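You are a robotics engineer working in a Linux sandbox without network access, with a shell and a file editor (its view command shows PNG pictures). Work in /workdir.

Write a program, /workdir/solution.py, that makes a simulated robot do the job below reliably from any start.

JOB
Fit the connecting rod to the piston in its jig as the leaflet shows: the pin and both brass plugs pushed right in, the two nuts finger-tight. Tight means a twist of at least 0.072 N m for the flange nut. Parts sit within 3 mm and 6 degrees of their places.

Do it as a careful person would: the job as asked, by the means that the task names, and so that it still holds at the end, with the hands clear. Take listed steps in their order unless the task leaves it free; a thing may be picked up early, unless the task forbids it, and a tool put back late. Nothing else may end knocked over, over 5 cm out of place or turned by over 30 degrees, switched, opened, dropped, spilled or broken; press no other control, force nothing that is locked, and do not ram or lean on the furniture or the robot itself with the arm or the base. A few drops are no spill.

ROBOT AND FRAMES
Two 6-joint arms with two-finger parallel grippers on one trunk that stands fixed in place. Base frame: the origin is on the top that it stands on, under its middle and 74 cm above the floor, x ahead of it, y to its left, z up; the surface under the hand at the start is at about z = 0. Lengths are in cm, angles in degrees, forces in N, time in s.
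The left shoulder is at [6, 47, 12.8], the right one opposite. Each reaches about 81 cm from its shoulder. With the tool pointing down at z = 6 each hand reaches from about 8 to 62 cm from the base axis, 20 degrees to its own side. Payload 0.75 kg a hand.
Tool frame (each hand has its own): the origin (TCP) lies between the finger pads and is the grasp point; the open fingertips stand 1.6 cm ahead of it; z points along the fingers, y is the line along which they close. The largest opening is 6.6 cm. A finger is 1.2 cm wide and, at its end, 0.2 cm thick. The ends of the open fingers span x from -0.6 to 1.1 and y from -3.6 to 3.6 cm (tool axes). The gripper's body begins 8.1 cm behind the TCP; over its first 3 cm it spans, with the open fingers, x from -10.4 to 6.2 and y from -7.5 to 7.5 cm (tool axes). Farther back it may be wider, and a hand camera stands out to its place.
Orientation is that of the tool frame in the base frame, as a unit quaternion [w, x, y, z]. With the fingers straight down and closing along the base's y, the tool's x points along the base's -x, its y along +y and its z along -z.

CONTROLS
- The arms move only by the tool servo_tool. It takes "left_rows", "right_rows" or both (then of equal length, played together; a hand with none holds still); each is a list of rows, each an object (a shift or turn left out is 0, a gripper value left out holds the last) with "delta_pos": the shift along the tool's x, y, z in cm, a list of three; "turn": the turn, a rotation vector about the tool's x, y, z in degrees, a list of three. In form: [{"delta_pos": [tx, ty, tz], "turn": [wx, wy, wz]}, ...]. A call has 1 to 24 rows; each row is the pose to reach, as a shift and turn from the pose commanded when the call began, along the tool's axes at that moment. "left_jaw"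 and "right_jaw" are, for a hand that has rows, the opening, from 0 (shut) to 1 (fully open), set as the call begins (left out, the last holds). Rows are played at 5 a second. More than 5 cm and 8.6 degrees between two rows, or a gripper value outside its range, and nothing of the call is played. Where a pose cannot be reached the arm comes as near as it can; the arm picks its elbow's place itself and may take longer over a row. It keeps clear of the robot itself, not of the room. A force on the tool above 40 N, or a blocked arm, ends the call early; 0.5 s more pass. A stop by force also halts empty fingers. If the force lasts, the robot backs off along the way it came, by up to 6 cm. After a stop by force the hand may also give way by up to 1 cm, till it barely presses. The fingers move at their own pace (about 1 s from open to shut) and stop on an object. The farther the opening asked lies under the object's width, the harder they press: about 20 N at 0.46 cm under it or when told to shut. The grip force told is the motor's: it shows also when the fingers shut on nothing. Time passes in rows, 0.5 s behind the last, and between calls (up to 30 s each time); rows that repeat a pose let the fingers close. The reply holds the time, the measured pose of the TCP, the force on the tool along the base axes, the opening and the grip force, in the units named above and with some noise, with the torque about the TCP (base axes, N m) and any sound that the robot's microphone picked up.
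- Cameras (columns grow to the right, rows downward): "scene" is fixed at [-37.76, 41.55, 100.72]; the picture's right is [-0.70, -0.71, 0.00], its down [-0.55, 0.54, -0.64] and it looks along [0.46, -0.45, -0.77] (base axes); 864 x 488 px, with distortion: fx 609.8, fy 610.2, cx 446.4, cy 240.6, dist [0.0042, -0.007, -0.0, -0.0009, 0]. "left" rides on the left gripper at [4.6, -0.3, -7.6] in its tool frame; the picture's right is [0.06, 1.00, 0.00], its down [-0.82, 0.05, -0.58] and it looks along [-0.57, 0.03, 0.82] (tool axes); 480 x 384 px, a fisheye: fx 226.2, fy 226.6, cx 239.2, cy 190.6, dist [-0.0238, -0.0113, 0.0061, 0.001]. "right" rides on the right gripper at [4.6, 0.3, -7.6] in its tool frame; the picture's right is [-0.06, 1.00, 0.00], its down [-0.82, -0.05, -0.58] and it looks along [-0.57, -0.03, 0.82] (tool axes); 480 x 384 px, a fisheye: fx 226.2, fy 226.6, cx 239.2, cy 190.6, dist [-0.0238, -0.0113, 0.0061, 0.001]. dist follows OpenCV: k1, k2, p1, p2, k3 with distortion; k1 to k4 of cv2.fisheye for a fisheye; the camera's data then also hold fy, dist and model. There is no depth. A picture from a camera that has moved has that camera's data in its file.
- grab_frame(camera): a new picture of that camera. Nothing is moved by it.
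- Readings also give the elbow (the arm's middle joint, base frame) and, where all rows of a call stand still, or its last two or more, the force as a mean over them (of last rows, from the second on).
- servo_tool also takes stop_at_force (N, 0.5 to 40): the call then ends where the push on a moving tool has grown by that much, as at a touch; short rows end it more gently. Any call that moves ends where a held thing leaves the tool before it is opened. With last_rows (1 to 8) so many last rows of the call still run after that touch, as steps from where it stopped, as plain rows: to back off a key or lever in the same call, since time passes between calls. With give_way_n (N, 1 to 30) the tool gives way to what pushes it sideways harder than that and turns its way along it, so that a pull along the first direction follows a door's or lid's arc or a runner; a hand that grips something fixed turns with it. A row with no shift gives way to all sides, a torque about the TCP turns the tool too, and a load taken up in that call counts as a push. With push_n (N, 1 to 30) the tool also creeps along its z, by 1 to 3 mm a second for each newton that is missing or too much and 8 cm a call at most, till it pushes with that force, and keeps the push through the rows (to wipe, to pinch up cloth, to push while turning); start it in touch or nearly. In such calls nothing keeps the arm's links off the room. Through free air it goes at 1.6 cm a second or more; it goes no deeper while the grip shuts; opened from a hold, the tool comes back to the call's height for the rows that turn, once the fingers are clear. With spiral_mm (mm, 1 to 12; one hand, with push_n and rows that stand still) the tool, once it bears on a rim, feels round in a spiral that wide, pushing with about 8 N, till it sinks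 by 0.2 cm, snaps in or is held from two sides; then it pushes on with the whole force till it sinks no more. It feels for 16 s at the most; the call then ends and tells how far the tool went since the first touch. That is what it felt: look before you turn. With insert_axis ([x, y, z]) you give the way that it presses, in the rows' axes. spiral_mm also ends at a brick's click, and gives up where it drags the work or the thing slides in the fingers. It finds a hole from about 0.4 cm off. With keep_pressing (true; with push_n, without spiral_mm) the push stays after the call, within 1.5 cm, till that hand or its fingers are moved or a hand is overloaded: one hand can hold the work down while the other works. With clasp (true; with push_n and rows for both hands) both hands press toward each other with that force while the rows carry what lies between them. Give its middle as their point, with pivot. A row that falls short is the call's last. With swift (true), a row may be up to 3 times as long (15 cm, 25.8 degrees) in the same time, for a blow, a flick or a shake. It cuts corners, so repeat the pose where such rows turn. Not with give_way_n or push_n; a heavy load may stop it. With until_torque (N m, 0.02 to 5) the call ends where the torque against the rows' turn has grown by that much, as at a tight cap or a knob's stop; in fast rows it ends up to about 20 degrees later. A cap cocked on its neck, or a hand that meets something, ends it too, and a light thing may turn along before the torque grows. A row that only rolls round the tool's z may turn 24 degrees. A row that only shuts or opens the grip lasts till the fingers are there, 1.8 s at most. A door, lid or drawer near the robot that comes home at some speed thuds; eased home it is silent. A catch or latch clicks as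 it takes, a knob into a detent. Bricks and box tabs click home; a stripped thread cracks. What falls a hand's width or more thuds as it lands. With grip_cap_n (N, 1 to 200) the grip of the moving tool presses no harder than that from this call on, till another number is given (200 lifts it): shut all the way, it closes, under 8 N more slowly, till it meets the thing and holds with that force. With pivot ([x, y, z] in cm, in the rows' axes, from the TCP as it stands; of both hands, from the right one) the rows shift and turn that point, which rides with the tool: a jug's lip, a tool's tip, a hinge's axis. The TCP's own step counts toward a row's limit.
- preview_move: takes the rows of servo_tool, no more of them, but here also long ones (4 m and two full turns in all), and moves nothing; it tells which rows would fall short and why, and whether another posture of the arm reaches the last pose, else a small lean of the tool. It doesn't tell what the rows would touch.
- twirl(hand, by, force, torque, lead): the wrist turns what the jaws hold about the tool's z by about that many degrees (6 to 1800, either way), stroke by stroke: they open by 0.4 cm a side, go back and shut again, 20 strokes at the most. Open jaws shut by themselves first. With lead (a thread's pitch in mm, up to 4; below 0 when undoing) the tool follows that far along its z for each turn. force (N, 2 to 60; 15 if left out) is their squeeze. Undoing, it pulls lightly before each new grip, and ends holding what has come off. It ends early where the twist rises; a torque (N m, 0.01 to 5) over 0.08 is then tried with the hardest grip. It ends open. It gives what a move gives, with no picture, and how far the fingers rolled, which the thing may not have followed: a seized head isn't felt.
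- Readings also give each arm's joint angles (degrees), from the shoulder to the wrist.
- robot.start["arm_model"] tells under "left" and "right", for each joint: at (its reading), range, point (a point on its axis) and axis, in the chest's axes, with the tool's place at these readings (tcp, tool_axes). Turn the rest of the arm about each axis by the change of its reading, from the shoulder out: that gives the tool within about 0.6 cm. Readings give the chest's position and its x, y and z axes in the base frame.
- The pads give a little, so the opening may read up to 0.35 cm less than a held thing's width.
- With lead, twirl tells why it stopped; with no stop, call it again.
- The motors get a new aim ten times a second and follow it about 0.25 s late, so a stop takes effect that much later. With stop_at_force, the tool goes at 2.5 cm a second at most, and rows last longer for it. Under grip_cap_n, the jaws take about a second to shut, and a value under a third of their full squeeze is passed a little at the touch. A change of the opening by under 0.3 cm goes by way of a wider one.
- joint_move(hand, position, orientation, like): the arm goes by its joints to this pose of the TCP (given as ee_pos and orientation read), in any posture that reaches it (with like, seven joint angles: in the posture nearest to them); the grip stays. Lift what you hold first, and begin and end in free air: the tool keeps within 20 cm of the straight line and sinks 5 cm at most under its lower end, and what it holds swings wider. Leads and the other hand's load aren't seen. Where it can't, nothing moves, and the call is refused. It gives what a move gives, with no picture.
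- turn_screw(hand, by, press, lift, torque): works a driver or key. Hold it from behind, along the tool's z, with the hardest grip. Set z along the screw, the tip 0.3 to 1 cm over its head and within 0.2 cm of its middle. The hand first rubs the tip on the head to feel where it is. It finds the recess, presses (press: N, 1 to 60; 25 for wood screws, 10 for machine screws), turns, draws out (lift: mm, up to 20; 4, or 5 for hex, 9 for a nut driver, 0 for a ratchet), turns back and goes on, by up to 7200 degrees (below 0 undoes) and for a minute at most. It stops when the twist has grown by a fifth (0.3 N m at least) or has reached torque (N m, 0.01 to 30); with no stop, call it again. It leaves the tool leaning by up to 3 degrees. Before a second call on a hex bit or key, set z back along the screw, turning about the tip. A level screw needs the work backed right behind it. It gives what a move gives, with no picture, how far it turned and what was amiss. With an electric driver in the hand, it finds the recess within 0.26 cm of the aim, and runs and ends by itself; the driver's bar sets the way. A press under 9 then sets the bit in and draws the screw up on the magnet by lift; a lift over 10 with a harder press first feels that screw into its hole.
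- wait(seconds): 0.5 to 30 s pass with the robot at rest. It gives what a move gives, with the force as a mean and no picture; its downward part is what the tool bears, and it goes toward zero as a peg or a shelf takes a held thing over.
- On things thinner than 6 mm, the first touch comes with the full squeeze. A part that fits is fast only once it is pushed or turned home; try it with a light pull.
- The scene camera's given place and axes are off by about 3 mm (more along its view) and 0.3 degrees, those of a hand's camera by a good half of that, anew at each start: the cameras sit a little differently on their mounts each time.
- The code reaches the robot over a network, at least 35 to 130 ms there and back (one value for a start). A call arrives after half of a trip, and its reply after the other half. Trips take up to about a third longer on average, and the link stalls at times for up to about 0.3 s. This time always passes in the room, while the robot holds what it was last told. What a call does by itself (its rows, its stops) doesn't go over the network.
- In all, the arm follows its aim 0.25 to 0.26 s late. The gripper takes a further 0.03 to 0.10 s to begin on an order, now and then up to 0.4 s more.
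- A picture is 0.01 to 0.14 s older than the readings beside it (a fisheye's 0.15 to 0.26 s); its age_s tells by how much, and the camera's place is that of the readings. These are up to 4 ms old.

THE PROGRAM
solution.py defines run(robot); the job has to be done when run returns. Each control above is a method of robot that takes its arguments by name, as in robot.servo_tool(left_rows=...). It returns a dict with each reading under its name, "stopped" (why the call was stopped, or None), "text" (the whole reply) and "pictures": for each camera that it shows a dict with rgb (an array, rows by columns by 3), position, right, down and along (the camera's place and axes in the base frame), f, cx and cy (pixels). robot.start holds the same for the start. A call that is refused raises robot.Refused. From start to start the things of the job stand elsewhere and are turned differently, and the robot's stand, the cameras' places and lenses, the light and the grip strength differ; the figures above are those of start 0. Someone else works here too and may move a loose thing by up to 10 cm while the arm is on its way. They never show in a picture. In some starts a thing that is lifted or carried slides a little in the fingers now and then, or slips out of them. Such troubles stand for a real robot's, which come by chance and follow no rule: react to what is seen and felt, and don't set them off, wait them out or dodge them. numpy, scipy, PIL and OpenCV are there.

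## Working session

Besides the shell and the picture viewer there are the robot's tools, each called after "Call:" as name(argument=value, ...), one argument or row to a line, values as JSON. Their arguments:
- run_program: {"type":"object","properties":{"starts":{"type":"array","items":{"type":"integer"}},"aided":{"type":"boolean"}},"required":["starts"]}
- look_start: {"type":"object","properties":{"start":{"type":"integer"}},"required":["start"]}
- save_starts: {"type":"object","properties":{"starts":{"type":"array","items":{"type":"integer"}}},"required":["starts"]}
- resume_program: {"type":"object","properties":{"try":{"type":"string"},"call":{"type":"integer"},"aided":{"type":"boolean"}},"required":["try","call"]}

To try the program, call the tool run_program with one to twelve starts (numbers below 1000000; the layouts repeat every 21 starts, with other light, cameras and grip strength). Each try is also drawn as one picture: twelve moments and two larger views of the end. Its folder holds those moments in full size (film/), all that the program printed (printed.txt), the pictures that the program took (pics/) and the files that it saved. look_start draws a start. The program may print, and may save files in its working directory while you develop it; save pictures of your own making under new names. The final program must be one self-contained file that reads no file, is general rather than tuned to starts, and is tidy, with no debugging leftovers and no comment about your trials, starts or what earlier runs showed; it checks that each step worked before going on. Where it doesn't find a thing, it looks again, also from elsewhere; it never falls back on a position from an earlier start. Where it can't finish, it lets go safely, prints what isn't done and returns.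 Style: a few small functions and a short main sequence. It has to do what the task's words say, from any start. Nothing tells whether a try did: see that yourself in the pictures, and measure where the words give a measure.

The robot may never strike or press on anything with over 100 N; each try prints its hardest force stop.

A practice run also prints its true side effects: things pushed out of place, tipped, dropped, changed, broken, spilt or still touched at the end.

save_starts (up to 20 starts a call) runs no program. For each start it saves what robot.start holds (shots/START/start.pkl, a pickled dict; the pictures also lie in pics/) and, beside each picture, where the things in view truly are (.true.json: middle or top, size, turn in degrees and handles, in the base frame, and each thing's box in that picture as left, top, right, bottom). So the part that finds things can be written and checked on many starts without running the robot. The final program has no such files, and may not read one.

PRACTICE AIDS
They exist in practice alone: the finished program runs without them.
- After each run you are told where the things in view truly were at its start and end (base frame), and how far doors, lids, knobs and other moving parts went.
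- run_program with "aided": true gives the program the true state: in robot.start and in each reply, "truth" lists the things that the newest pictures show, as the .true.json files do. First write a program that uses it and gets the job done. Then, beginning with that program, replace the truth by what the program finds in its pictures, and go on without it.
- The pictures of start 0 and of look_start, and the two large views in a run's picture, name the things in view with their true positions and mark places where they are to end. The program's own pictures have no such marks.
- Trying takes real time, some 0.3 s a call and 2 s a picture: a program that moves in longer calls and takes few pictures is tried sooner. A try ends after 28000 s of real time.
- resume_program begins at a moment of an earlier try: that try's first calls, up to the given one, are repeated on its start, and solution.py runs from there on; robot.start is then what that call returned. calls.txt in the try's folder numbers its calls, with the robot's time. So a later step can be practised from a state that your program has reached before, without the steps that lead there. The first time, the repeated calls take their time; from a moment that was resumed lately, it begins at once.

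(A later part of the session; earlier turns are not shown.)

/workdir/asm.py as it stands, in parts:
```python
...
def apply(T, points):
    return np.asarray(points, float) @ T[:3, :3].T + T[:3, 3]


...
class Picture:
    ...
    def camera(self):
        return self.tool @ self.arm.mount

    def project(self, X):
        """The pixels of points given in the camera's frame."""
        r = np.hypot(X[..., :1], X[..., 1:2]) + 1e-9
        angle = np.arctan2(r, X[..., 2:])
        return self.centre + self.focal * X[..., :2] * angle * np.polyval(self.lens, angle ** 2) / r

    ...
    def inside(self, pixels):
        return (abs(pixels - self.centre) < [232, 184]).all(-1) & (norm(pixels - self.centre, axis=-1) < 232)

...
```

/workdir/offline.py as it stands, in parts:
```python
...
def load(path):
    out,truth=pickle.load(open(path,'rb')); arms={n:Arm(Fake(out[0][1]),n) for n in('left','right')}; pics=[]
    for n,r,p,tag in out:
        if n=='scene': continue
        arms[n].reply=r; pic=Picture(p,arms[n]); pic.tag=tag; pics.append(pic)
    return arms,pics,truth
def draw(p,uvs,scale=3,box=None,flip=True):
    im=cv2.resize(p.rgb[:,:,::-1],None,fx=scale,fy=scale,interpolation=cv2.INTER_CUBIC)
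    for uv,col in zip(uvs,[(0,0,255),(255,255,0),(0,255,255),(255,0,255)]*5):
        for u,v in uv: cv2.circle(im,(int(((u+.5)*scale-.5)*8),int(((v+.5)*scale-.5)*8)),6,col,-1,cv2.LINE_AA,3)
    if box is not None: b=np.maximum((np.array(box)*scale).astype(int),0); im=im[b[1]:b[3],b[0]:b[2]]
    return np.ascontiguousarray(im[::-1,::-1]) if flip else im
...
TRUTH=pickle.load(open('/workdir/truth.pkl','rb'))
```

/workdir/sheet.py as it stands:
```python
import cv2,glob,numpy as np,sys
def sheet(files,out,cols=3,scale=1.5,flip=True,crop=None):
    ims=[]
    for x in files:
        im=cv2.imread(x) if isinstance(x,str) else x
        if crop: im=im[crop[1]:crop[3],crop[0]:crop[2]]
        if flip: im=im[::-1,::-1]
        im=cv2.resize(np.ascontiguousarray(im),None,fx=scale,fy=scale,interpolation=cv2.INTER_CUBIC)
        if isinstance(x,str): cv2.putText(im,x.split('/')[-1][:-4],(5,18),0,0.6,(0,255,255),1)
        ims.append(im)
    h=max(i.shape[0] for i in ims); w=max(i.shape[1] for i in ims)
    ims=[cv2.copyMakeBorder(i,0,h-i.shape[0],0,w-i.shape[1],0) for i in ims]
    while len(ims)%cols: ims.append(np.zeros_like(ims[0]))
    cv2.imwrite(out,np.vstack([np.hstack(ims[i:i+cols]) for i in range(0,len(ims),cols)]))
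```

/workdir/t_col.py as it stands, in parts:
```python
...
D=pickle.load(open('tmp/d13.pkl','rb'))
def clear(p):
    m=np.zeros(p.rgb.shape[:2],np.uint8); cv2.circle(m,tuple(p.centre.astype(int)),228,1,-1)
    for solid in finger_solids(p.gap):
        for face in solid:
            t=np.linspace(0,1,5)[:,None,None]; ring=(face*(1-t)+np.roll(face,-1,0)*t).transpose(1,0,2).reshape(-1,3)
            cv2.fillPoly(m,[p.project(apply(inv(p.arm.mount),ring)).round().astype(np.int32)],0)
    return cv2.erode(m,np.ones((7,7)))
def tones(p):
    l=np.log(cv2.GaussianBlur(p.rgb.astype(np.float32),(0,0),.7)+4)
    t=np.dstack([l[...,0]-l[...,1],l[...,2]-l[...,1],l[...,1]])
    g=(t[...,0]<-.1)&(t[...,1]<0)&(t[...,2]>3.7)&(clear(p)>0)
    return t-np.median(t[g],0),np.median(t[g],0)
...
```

View /workdir/tmp/a.png

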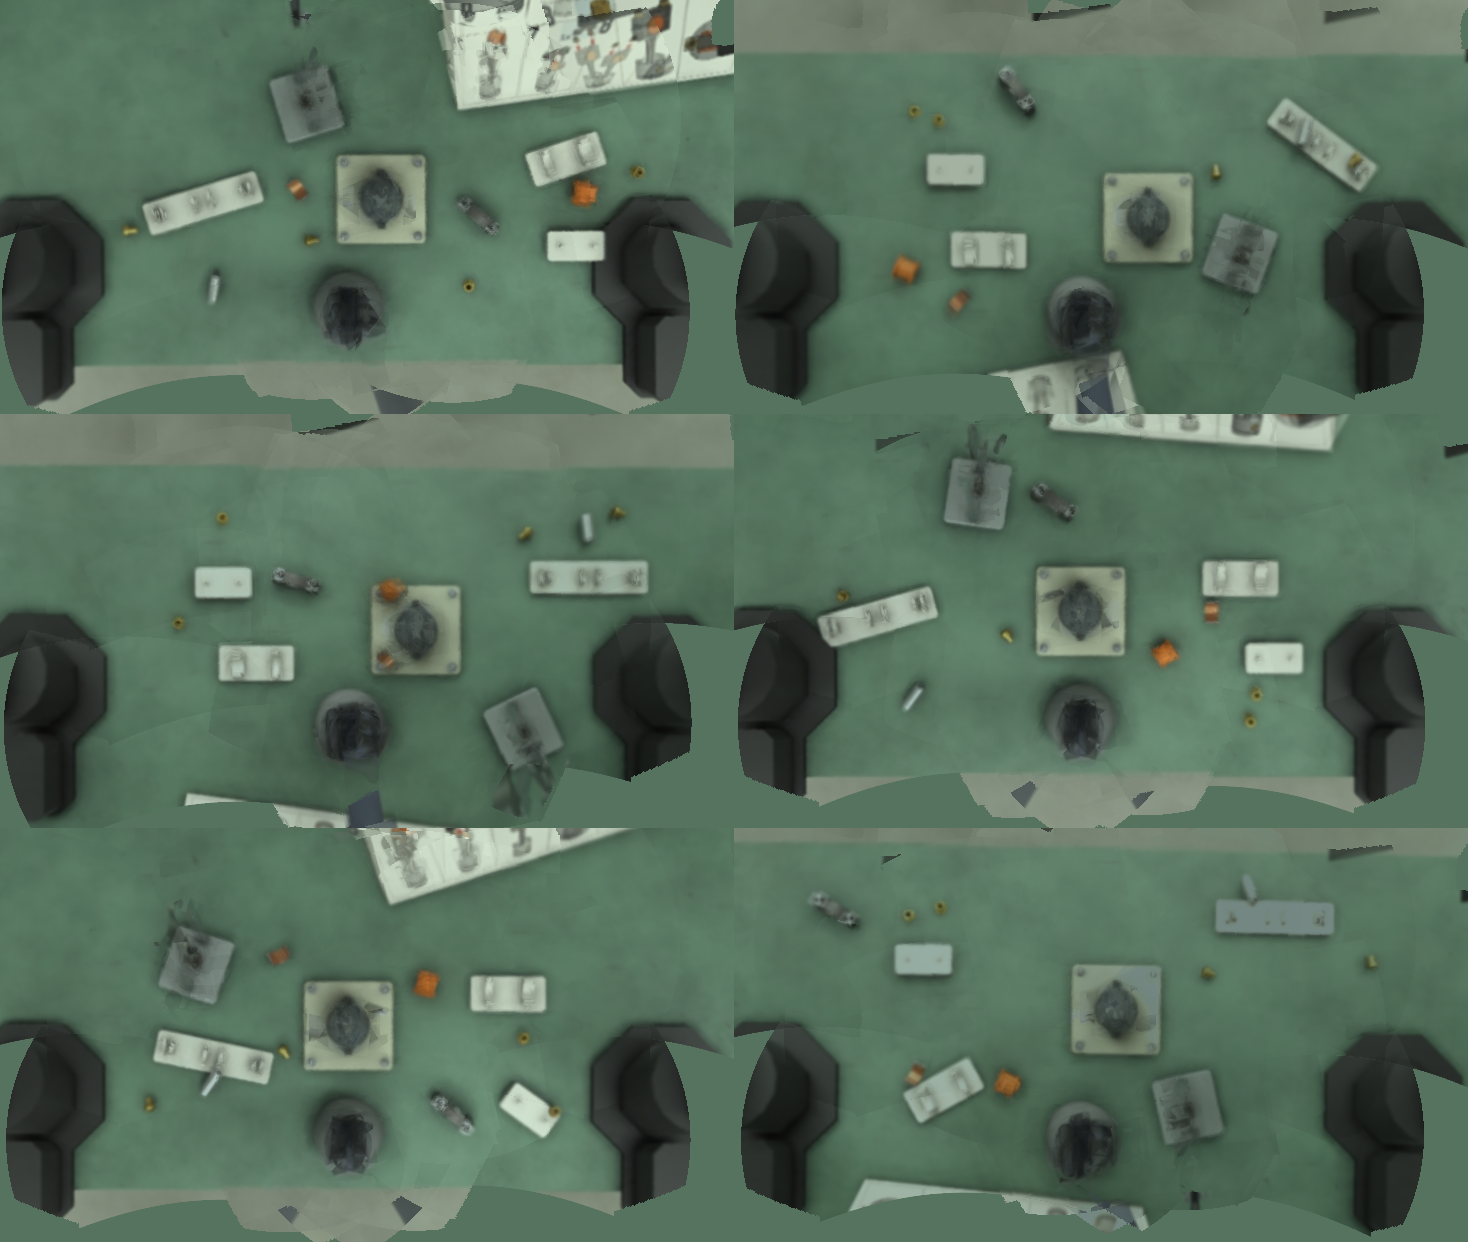

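View /workdir/tmp/b.png

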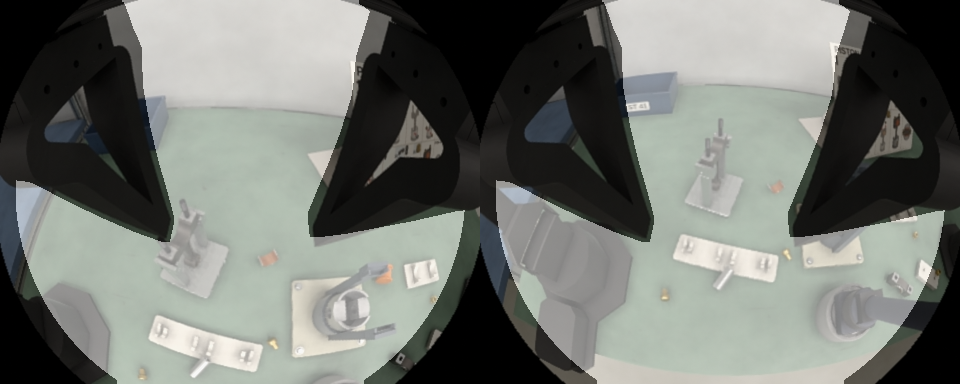

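```bash
cd /workdir && cat > t_col2.py <<'EOF'
from t_col import *
import collections,warnings; warnings.simplefilter('ignore')
xs,ys=np.meshgrid(np.arange(46,-16,-.2),np.arange(52,-58,-.2),indexing='ij')
S=collections.defaultdict(list); O={}
for s,(pics,J) in D.items():
    stack=[]
    for p in pics:
        t,base=tones(p); m=clear(p)
        X=np.dstack([xs,ys,0*xs+.8]); uv=p.project(apply(inv(p.camera),X)).astype(np.float32)
        o=cv2.remap(t,uv,None,1); ok=cv2.remap(m,uv,None,0)>0
        ok&=np.hypot(xs-p.camera[0,3],ys-p.camera[1,3])<30
        o[~ok]=np.nan; stack.append(o)
    med=np.nan_to_num(np.nanmedian(stack,0)); O[s]=med; free=(xs>-5)&(xs<36)&(abs(ys)<35)&(np.hypot(xs,ys)>8)
    for t in TRUTH[s]+[dict(name='jig',centre=J[:3,3],size=[15,15],yaw=0)]:
        L=apply(inv(at(*t['centre'][:2])@Rz(t['yaw'])),np.dstack([xs,ys,0*xs]))
        m=(abs(L[...,0])<t['size'][0]/2*.7)&(abs(L[...,1])<t['size'][1]/2*.7)
        if t['name']=='jig': m&=np.hypot(L[...,0],L[...,1])>5
        free&=~((abs(L[...,0])<t['size'][0]/2+1.5)&(abs(L[...,1])<t['size'][1]/2+1.5))
        if m.any(): S[t['name']].append(np.percentile(med[m],[15,50,85],axis=0).T.ravel())
    S['table'].append(np.percentile(med[free],[.5,50,99.5],axis=0).T.ravel())
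pickle.dump(O,open('tmp/ortho.pkl','wb'))
for k,v in S.items():
    if k in('piston','leaflet','connecting rod','blue bench bin','mandrel holder','nut holder'): continue
    v=np.array(v); print(k,len(v)); print(np.percentile(v,[0,50,100],axis=0))
EOF
python t_col2.py
```

```text
gudgeon pin 10
[[ 0.1   0.14  0.14  0.08  0.1   0.11 -0.19  0.01  0.15]
 [ 0.16  0.18  0.18  0.11  0.13  0.14 -0.03  0.28  0.42]
 [ 0.2   0.2   0.21  0.14  0.16  0.17  0.2   0.4   0.52]]
pin plug 20
[[ 0.    0.07  0.16 -0.64 -0.43 -0.31 -0.48 -0.38 -0.33]
 [ 0.13  0.26  0.31 -0.41 -0.3  -0.12 -0.25 -0.08  0.05]
 [ 0.28  0.33  0.41 -0.15 -0.07  0.01 -0.05  0.09  0.33]]
rod shell 10
[[ 0.17  0.42  0.55 -0.26 -0.21 -0.15 -0.59 -0.45 -0.3 ]
 [ 0.42  0.55  0.63 -0.23 -0.17 -0.1  -0.45 -0.23  0.01]
 [ 0.5   0.61  0.66 -0.19 -0.13  0.01 -0.29 -0.03  0.19]]
setting mandrel 10
[[ 0.5   0.68  0.73 -0.74 -0.66 -0.58 -0.7  -0.45 -0.24]
 [ 0.72  0.79  0.82 -0.68 -0.59 -0.49 -0.35 -0.23 -0.11]
 [ 0.78  0.83  0.85 -0.57 -0.44 -0.21 -0.17 -0.05  0.04]]
rod cap 10
[[ 0.07  0.17  0.21  0.03  0.09  0.11 -0.66 -0.51 -0.42]
 [ 0.18  0.21  0.23  0.09  0.1   0.13 -0.41 -0.23 -0.1 ]
 [ 0.2   0.23  0.24  0.11  0.12  0.15 -0.2  -0.03  0.06]]
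flange nut 20
[[ 0.09  0.19  0.25 -0.8  -0.52 -0.4  -0.91 -0.33 -0.15]
 [ 0.16  0.28  0.36 -0.59 -0.33 -0.14 -0.31 -0.08  0.01]
 [ 0.32  0.37  0.44 -0.3  -0.21 -0.05 -0.1   0.17  0.24]]
pin holder 10
[[0.14 0.14 0.15 0.08 0.09 0.09 0.07 0.16 0.17]
 [0.21 0.21 0.22 0.09 0.1  0.1  0.23 0.41 0.49]
 [0.22 0.23 0.23 0.13 0.16 0.17 0.3  0.48 0.53]]
jig 10
[[ 0.15  0.18  0.19 -0.07  0.01  0.02 -0.37  0.09  0.23]
 [ 0.2   0.21  0.22  0.01  0.02  0.03  0.12  0.26  0.35]
 [ 0.21  0.22  0.4   0.02  0.06  0.14  0.16  0.31  0.37]]
table 10
[[-0.04 -0.01  0.02 -0.03 -0.    0.02 -0.43  0.    0.1 ]
 [-0.03  0.    0.09 -0.02  0.    0.06 -0.27  0.03  0.2 ]
 [-0.02  0.01  0.22 -0.01  0.01  0.13 -0.17  0.06  0.5 ]]
rod holder 7
[[ 0.13  0.16  0.17  0.09  0.11  0.12 -0.6  -0.23 -0.05]
 [ 0.16  0.16  0.17  0.1   0.12  0.12 -0.34 -0.12 -0.  ]
 [ 0.17  0.18  0.2   0.1   0.13  0.14 -0.21 -0.09  0.08]]
```

```bash
cd /workdir && python - <<'EOF'
from t_col import *
for s in range(20):
    for t in TRUTH[s]:
        if t['name'] in('gudgeon pin','pin plug','rod shell','setting mandrel','rod cap','flange nut'):
            nom={'gudgeon pin':(.8,(0,180)),'pin plug':(.7,(20,160)),'rod shell':(.8,(0,)),'setting mandrel':(1.7,(0,180)),'rod cap':(1.1,(0,)),'flange nut':(.5,(0,))}[t['name']]
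            if abs(t['centre'][2]-nom[0])>.05 or min(abs(t['tilt']-k) for k in nom[1])>2: print(s,t['name'],t['centre'],t['yaw'],t['tilt'],t['foot_top_z'])
ims=[]
for s,c in((1,(26.5,-33.5,1.5)),(7,(7.5,21,1.2))):
    pics,J=D[s]
    for p in sorted(pics,key=lambda p:norm(p.camera[:2,3]-c[:2]))[:6]:
        uv=p.project(apply(inv(p.camera),c))
        if p.inside(uv) and clear(p)[int(uv[1]),int(uv[0])]: ims.append(draw(p,[],4,[uv[0]-50,uv[1]-50,uv[0]+50,uv[1]+50]))
sheet(ims[:10],'tmp/a.png',5,1,False)
EOF
```

```text
0 setting mandrel [17.0, -35.0, 1.7] -5.0 11 [-0.3, 3.7]
1 gudgeon pin [26.5, -33.4, 1.5] 164.0 0 [0.7, 2.3]
1 pin plug [22.3, -40.8, 1.4] -41.0 17 [0.3, 2.5]
2 rod shell [9.7, -5.3, 1.8] -46.0 0 [1.0, 2.5]
2 setting mandrel [19.9, -5.9, 2.7] 120.0 0 [1.0, 4.4]
3 gudgeon pin [5.6, 24.6, 0.8] -88.0 23 [-0.2, 1.8]
4 rod shell [18.4, -12.6, 1.1] -93.0 28 [-0.3, 2.5]
5 pin plug [18.3, 35.6, 1.0] -11.0 90 [0.0, 2.0]
6 gudgeon pin [1.8, 17.4, 0.8] 129.0 119 [-0.3, 1.9]
7 gudgeon pin [7.5, 20.6, 1.2] 146.0 13 [-0.1, 2.4]
7 flange nut [3.2, -30.9, 1.7] 64.0 0 [1.2, 2.3]
8 gudgeon pin [37.2, -24.8, 1.2] -161.0 13 [-0.1, 2.4]
8 pin plug [27.1, -43.4, 0.7] -175.0 17 [-0.4, 1.8]
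11 gudgeon pin [34.0, -24.8, 1.2] 0.0 14 [0.0, 2.5]
12 gudgeon pin [13.4, 15.0, 1.2] -144.0 13 [0.0, 2.4]
12 pin plug [22.1, 10.5, 1.0] -106.0 90 [0.0, 2.0]
12 rod shell [25.3, -21.4, 1.1] -41.0 26 [-0.3, 2.5]
12 flange nut [9.6, -29.6, 1.7] -12.0 0 [1.2, 2.3]
14 gudgeon pin [23.6, 18.5, 0.8] -82.0 6 [-0.1, 1.7]
14 pin plug [0.0, 32.7, 0.7] -145.0 27 [-0.6, 1.9]
14 flange nut [14.9, -27.3, 0.5] 144.0 180 [0.0, 1.1]
16 gudgeon pin [25.5, -33.6, 0.8] 62.0 36 [-0.3, 1.9]
16 rod shell [11.0, -5.1, 1.8] 125.0 0 [1.0, 2.5]
19 gudgeon pin [7.9, 19.1, 0.8] 93.0 23 [-0.2, 1.8]
19 flange nut [12.4, -23.9, 1.7] 173.0 0 [1.2, 2.3]
```

View /workdir/tmp/a.png

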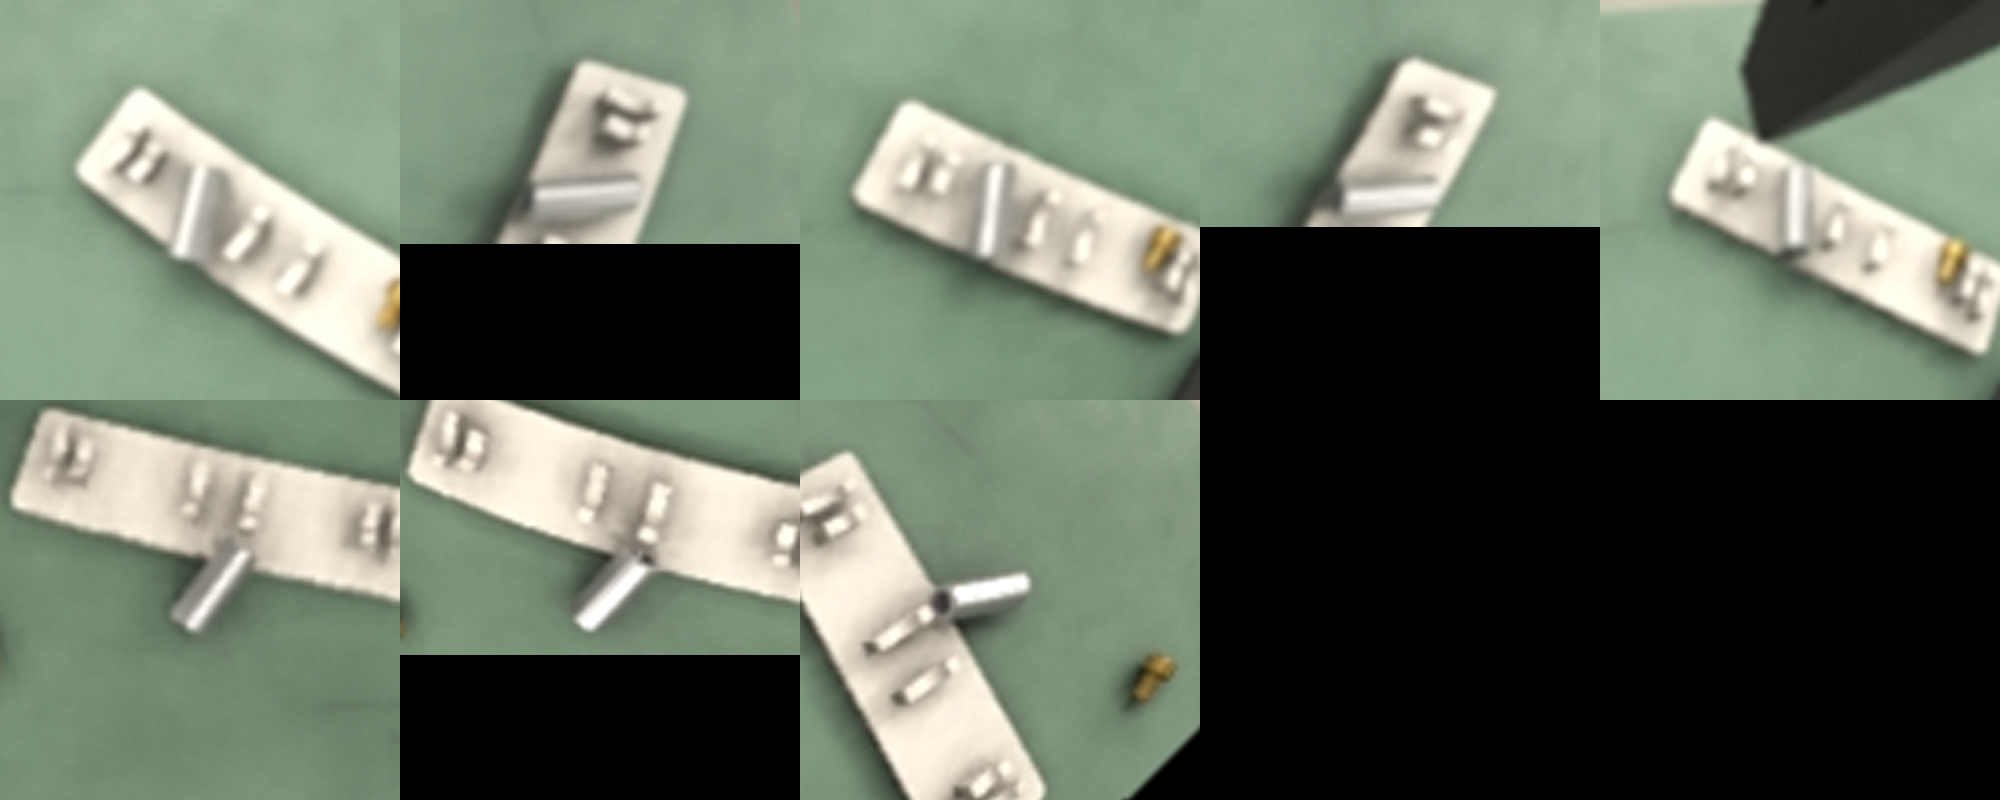

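```bash
cd /workdir && cat > t_spot.py <<'EOF'
from offline import *
O=pickle.load(open('tmp/ortho.pkl','rb'))
step=.2
xs,ys=np.meshgrid(np.arange(46,-16,-.2),np.arange(52,-58,-.2),indexing='ij')
K={'gudgeon pin':((4,1.6),(.18,.13,.2),(.06,.05,.35)),'pin plug':((1.6,1.3),(.3,-.38,-.05),(.12,.2,.6)),'flange nut':((1.5,1.5),(.3,-.38,-.05),(.12,.2,.6)),
'rod shell':((1.9,2.6),(.53,-.16,-.2),(.13,.12,.6)),'setting mandrel':((2.8,3.1),(.78,-.58,-.2),(.13,.18,.6)),'rod cap':((1.9,6.6),(.2,.1,-.3),(.06,.06,.3)),
'rod holder':((9,9.6),(.16,.12,-.1),(.05,.05,.35)),'jig':((13.2,13.2),(.19,.05,.1),(.05,.04,.35))}
def spots(top,size,colour,spread,count=6):
    r=int(norm(size)/2/step+6); u,v=np.mgrid[-r:r+1,-r:r+1]*step; best=0; arg=0
    def mean(img,mask): return cv2.filter2D(img,-1,(mask/mask.sum()).astype(np.float32))
    like=np.exp(-.5*(((top-colour)/spread)**2).sum(2)).astype(np.float32); scores=[]
    for yaw in range(0,180,15):
        c,s=np.cos(np.radians(yaw)),np.sin(np.radians(yaw)); a,b=c*u+s*v,c*v-s*u
        da,db=abs(a)-size[0]/2,abs(b)-size[1]/2
        core=(da<-.1)&(db<-.1); inner=mean(top,core)
        sides=[(abs(k*a-size[0]/2-.5)<.3)&(db<0) for k in(1,-1)]+[(abs(k*b-size[1]/2-.5)<.3)&(da<0) for k in(1,-1)]
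        con=np.array([norm((mean(top,m)-inner)/np.float32([.1,.1,.35]),axis=2) for m in sides]); con=con**2/(1+con**2)
        scores.append(mean(like,core)*con.prod(0)**.35)
    scores=np.array(scores); best=scores.max(0); out=[]
    for _ in range(count):
        i=np.unravel_index(best.argmax(),best.shape); out.append((best[i],xs[i],ys[i],15*scores[:,i[0],i[1]].argmax())); best[np.hypot(xs-xs[i],ys-ys[i])<min(size)*.6+1]=0
    return out
for name,(size,col,sp) in K.items():
    print(name); t0=time.time()
    for s,top in O.items():
        c=spots(top.astype(np.float32),size,col,sp); tr=[t['centre'] for t in TRUTH[s] if t['name']=={'jig':'piston','rod holder':'connecting rod'}.get(name,name)]
        print('  ',s,' '.join(f"{sc:.2f}"+(f"*({min(np.hypot(x-t[0],y-t[1]) for t in tr):.1f})" if any(np.hypot(x-t[0],y-t[1])<1.7 for t in tr) else '') for sc,x,y,yaw in c))
    print(time.time()-t0)
EOF
python t_spot.py
```

```text
gudgeon pin
   0 0.58*(0.2) 0.37 0.31 0.28 0.28 0.27
   1 0.35 0.32 0.32 0.30 0.30 0.29
   2 0.57*(0.5) 0.38 0.35 0.34 0.31 0.30
   5 0.52*(0.3) 0.30 0.29 0.29 0.28 0.27
   7 0.39 0.37*(0.1) 0.31 0.31 0.28 0.26
   8 0.55 0.42 0.36 0.34 0.32 0.32
   11 0.38*(1.3) 0.33 0.32 0.31 0.31 0.27
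   14 0.36 0.36*(0.8) 0.35 0.30 0.29 0.26
   15 0.38*(0.4) 0.27*(1.6) 0.26 0.25 0.24 0.24
   16 0.57*(0.1) 0.34 0.34 0.31 0.27 0.27
21.02071261405945
pin plug
   0 0.78*(0.2) 0.74*(0.1) 0.69 0.58 0.46 0.45
   1 0.80 0.79*(0.5) 0.79 0.65*(0.9) 0.24 0.22
   2 0.76*(0.7) 0.74*(0.3) 0.72 0.70 0.32 0.18
   5 0.79*(0.9) 0.77 0.72 0.61*(0.5) 0.15 0.14
   7 0.80*(0.7) 0.76*(0.4) 0.74 0.67 0.14 0.14
   8 0.72 0.69*(0.6) 0.65 0.36*(1.5) 0.25 0.15
   11 0.76*(0.9) 0.75*(0.6) 0.71 0.67 0.16 0.15
   14 0.79*(0.6) 0.71*(0.2) 0.66 0.58 0.51 0.30
   15 0.82*(0.4) 0.71*(0.2) 0.66 0.64 0.21 0.16
   16 0.73*(0.3) 0.72*(0.2) 0.71 0.70 0.18 0.15
23.22859287261963
flange nut
   0 0.73 0.70 0.67*(0.4) 0.58*(0.3) 0.45 0.38
   1 0.77*(0.5) 0.75*(0.6) 0.71 0.59 0.21 0.19
   2 0.72*(0.6) 0.71 0.69*(0.7) 0.68 0.29 0.15
   5 0.75 0.75*(0.6) 0.73*(0.5) 0.62 0.13 0.12
   7 0.76 0.74 0.71*(0.5) 0.69*(0.3) 0.11 0.11
   8 0.70*(0.6) 0.62 0.59*(0.6) 0.35 0.23 0.13
   11 0.72 0.71*(0.7) 0.68*(0.6) 0.67 0.13 0.12
   14 0.75 0.66 0.65*(0.6) 0.59*(0.6) 0.48 0.24
   15 0.78 0.68 0.67*(0.3) 0.63*(0.3) 0.19 0.14
   16 0.72*(0.2) 0.70*(0.2) 0.68 0.68 0.15 0.12
18.9523184299469
rod shell
   0 0.65*(0.2) 0.53 0.39 0.19 0.16 0.15
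   1 0.74*(0.6) 0.19 0.18 0.14 0.14 0.11*(1.6)
   2 0.56*(0.7) 0.40 0.21 0.19 0.04 0.04
   5 0.72*(0.6) 0.16 0.14 0.13 0.12 0.09*(1.6)
   7 0.69*(0.4) 0.35 0.17 0.14 0.12 0.12
   8 0.52*(0.3) 0.14 0.12 0.11 0.11 0.09
   11 0.71*(0.4) 0.33 0.16 0.14 0.11 0.10
   14 0.72*(0.8) 0.47 0.40 0.24 0.19 0.17
   15 0.66*(0.4) 0.32 0.18 0.16 0.16 0.11
   16 0.60*(0.2) 0.19 0.15 0.12 0.12 0.04
21.300122499465942
setting mandrel
   0 0.78*(0.4) 0.10 0.09 0.09 0.08 0.07
   1 0.60*(0.4) 0.06 0.05 0.04 0.03 0.01
   2 0.40*(0.6) 0.01 0.01 0.01 0.01 0.00
   5 0.75*(0.4) 0.06 0.05 0.04 0.04 0.02
   7 0.81*(0.5) 0.09 0.08 0.07 0.06 0.04
   8 0.69*(0.4) 0.06 0.06 0.05 0.03 0.02
   11 0.83*(0.5) 0.16 0.10 0.07 0.07 0.06
   14 0.73*(0.7) 0.12 0.09 0.09 0.08 0.06
   15 0.65*(0.4) 0.07 0.07 0.05 0.03 0.02
   16 0.76*(0.4) 0.08 0.07 0.07 0.05 0.02
16.577324390411377
rod cap
   0 0.47*(0.4) 0.36 0.36 0.31 0.31 0.30
   1 0.48*(0.1) 0.37 0.35 0.29 0.28 0.28
   2 0.50*(0.5) 0.36 0.32 0.31 0.29 0.26
   5 0.49*(0.9) 0.34 0.33 0.31 0.31 0.29
   7 0.34 0.34*(0.2) 0.32 0.31 0.28 0.27
   8 0.44*(0.8) 0.38 0.37 0.31 0.29 0.26
   11 0.49*(0.9) 0.37 0.35 0.33 0.32 0.30
   14 0.45*(0.6) 0.36 0.36 0.34 0.33 0.32
   15 0.45*(0.4) 0.43 0.42 0.41 0.37 0.33
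   16 0.39*(0.4) 0.37 0.36 0.32 0.29 0.27
18.470112085342407
rod holder
   0 0.59*(0.1) 0.18 0.17 0.11 0.10 0.10
   1 0.57*(0.6) 0.19 0.16 0.15 0.13 0.11
   2 0.51*(0.6) 0.21 0.14 0.11 0.08 0.08
   5 0.49*(0.5) 0.21 0.20 0.13 0.12 0.11
   7 0.51*(0.6) 0.20 0.19 0.11 0.10 0.09
   8 0.51*(0.5) 0.22 0.17 0.15 0.13 0.11
   11 0.59*(0.5) 0.19 0.19 0.16 0.13 0.09
   14 0.57*(0.9) 0.21 0.20 0.20 0.12 0.12
   15 0.49*(0.1) 0.20 0.17 0.15 0.13 0.13
   16 0.53*(0.1) 0.19 0.15 0.13 0.12 0.11
14.371153116226196
jig
   0 0.30*(0.3) 0.17 0.15 0.15 0.13 0.12
   1 0.32*(0.6) 0.20 0.19 0.19 0.18 0.18
   2 0.27*(1.0) 0.20 0.18 0.18 0.17 0.17
   5 0.33*(0.4) 0.13 0.13 0.12 0.10 0.09
   7 0.32*(0.4) 0.14 0.12 0.12 0.12 0.11
   8 0.26 0.16 0.11 0.07 0.06 0.06
   11 0.32*(0.6) 0.19 0.14 0.07 0.07 0.07
   14 0.31*(0.6) 0.19 0.15 0.14 0.13 0.12
   15 0.33*(0.2) 0.19 0.18 0.18 0.17 0.16
   16 0.30*(0.0) 0.20 0.18 0.18 0.17 0.17
18.72608470916748
```

```bash
cd /workdir && sed -i 's/con.prod(0)\*\*.35/con[2:].min(0)*con[:2].mean(0)**.5/; s/(1.9,2.6)/(2.6,1.9)/; s/(2.8,3.1)/(3.1,2.8)/; s/(1.9,6.6)/(6.6,1.9)/; s/^for name,(size,col,sp) in K.items():/for name,(size,col,sp) in [(k,K[k]) for k in ("gudgeon pin","rod cap","jig","rod shell")]:/; s/count=6/count=8/' t_spot.py && python t_spot.py
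```

```text
gudgeon pin
   0 0.57*(0.2) 0.31 0.29 0.26 0.25 0.24 0.24 0.23
   1 0.35 0.32 0.30 0.29 0.28 0.25 0.23 0.23
   2 0.54*(0.5) 0.38 0.34 0.31 0.30 0.28 0.28 0.26
   5 0.51*(0.3) 0.23 0.23 0.22 0.22 0.21 0.21 0.20
   7 0.41*(0.1) 0.39 0.29 0.26 0.24 0.23 0.20 0.20
   8 0.48 0.34 0.33 0.31 0.30 0.30 0.30 0.30
   11 0.38*(1.3) 0.31 0.30 0.30 0.27 0.26 0.25 0.23
   14 0.35 0.29 0.23 0.23*(1.3) 0.23 0.22 0.22 0.22
   15 0.49*(0.2) 0.26 0.23 0.23 0.20 0.20 0.20 0.20
   16 0.54*(0.1) 0.35 0.34 0.32 0.26 0.25 0.24 0.24
30.734500408172607
rod cap
   0 0.47*(0.4) 0.34 0.33 0.29 0.29 0.27 0.27 0.27
   1 0.45*(0.3) 0.34 0.34 0.32 0.27 0.26 0.24 0.24
   2 0.49*(0.5) 0.34 0.29 0.26 0.25 0.25 0.24 0.23
   5 0.46*(0.7) 0.32 0.30 0.29 0.28 0.27 0.26 0.25
   7 0.33*(0.2) 0.29 0.28 0.28 0.26 0.25 0.25 0.23
   8 0.42*(0.9) 0.35 0.35 0.29 0.26 0.21 0.21 0.18
   11 0.47*(0.8) 0.34 0.32 0.30 0.26 0.25 0.23 0.23
   14 0.44*(0.6) 0.32 0.32 0.31 0.31 0.29 0.28 0.27
   15 0.45*(0.2) 0.38 0.38 0.35 0.31 0.28 0.27 0.26
   16 0.39*(0.4) 0.36 0.35 0.28 0.25 0.25 0.24 0.24
40.61447191238403
jig
   0 0.28*(0.3) 0.17 0.14 0.12 0.12 0.10 0.10 0.10
   1 0.30*(0.6) 0.20 0.17 0.16 0.16 0.16 0.16 0.15
   2 0.27*(1.2) 0.18 0.16 0.16 0.15 0.15 0.14 0.14
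   5 0.32*(0.4) 0.11 0.11 0.10 0.10 0.09 0.09 0.09
   7 0.30*(0.4) 0.12 0.11 0.11 0.11 0.10 0.10 0.09
   8 0.25 0.13 0.09 0.07 0.05 0.05 0.05 0.05
   11 0.31*(0.6) 0.18 0.14 0.07 0.06 0.06 0.06 0.06
   14 0.29*(0.6) 0.20 0.12 0.12 0.11 0.11 0.11 0.10
   15 0.31*(0.2) 0.16 0.16 0.16 0.15 0.15 0.14 0.14
   16 0.29*(0.2) 0.20 0.16 0.16 0.16 0.15 0.15 0.15
37.45242261886597
rod shell
   0 0.65*(0.2) 0.52 0.39 0.19 0.16 0.15 0.12 0.12
   1 0.74*(0.6) 0.19 0.18 0.14 0.14 0.11*(1.6) 0.08 0.08
   2 0.55*(0.7) 0.40 0.21 0.18 0.07 0.03 0.03*(1.5) 0.02
   5 0.72*(0.6) 0.15 0.14 0.13 0.12 0.08*(1.6) 0.06 0.05
   7 0.69*(0.4) 0.34 0.17 0.14 0.12 0.10 0.08 0.08
   8 0.52*(0.3) 0.14 0.12 0.11 0.10 0.08 0.05 0.02
   11 0.71*(0.4) 0.33 0.15 0.13 0.11 0.11 0.09 0.07
   14 0.71*(0.8) 0.46 0.39 0.24 0.17 0.16 0.15 0.12
   15 0.65*(0.4) 0.31 0.18 0.16 0.14 0.11 0.10 0.10
   16 0.59*(0.2) 0.19 0.14 0.13 0.12 0.02 0.02 0.02
34.75967335700989
```

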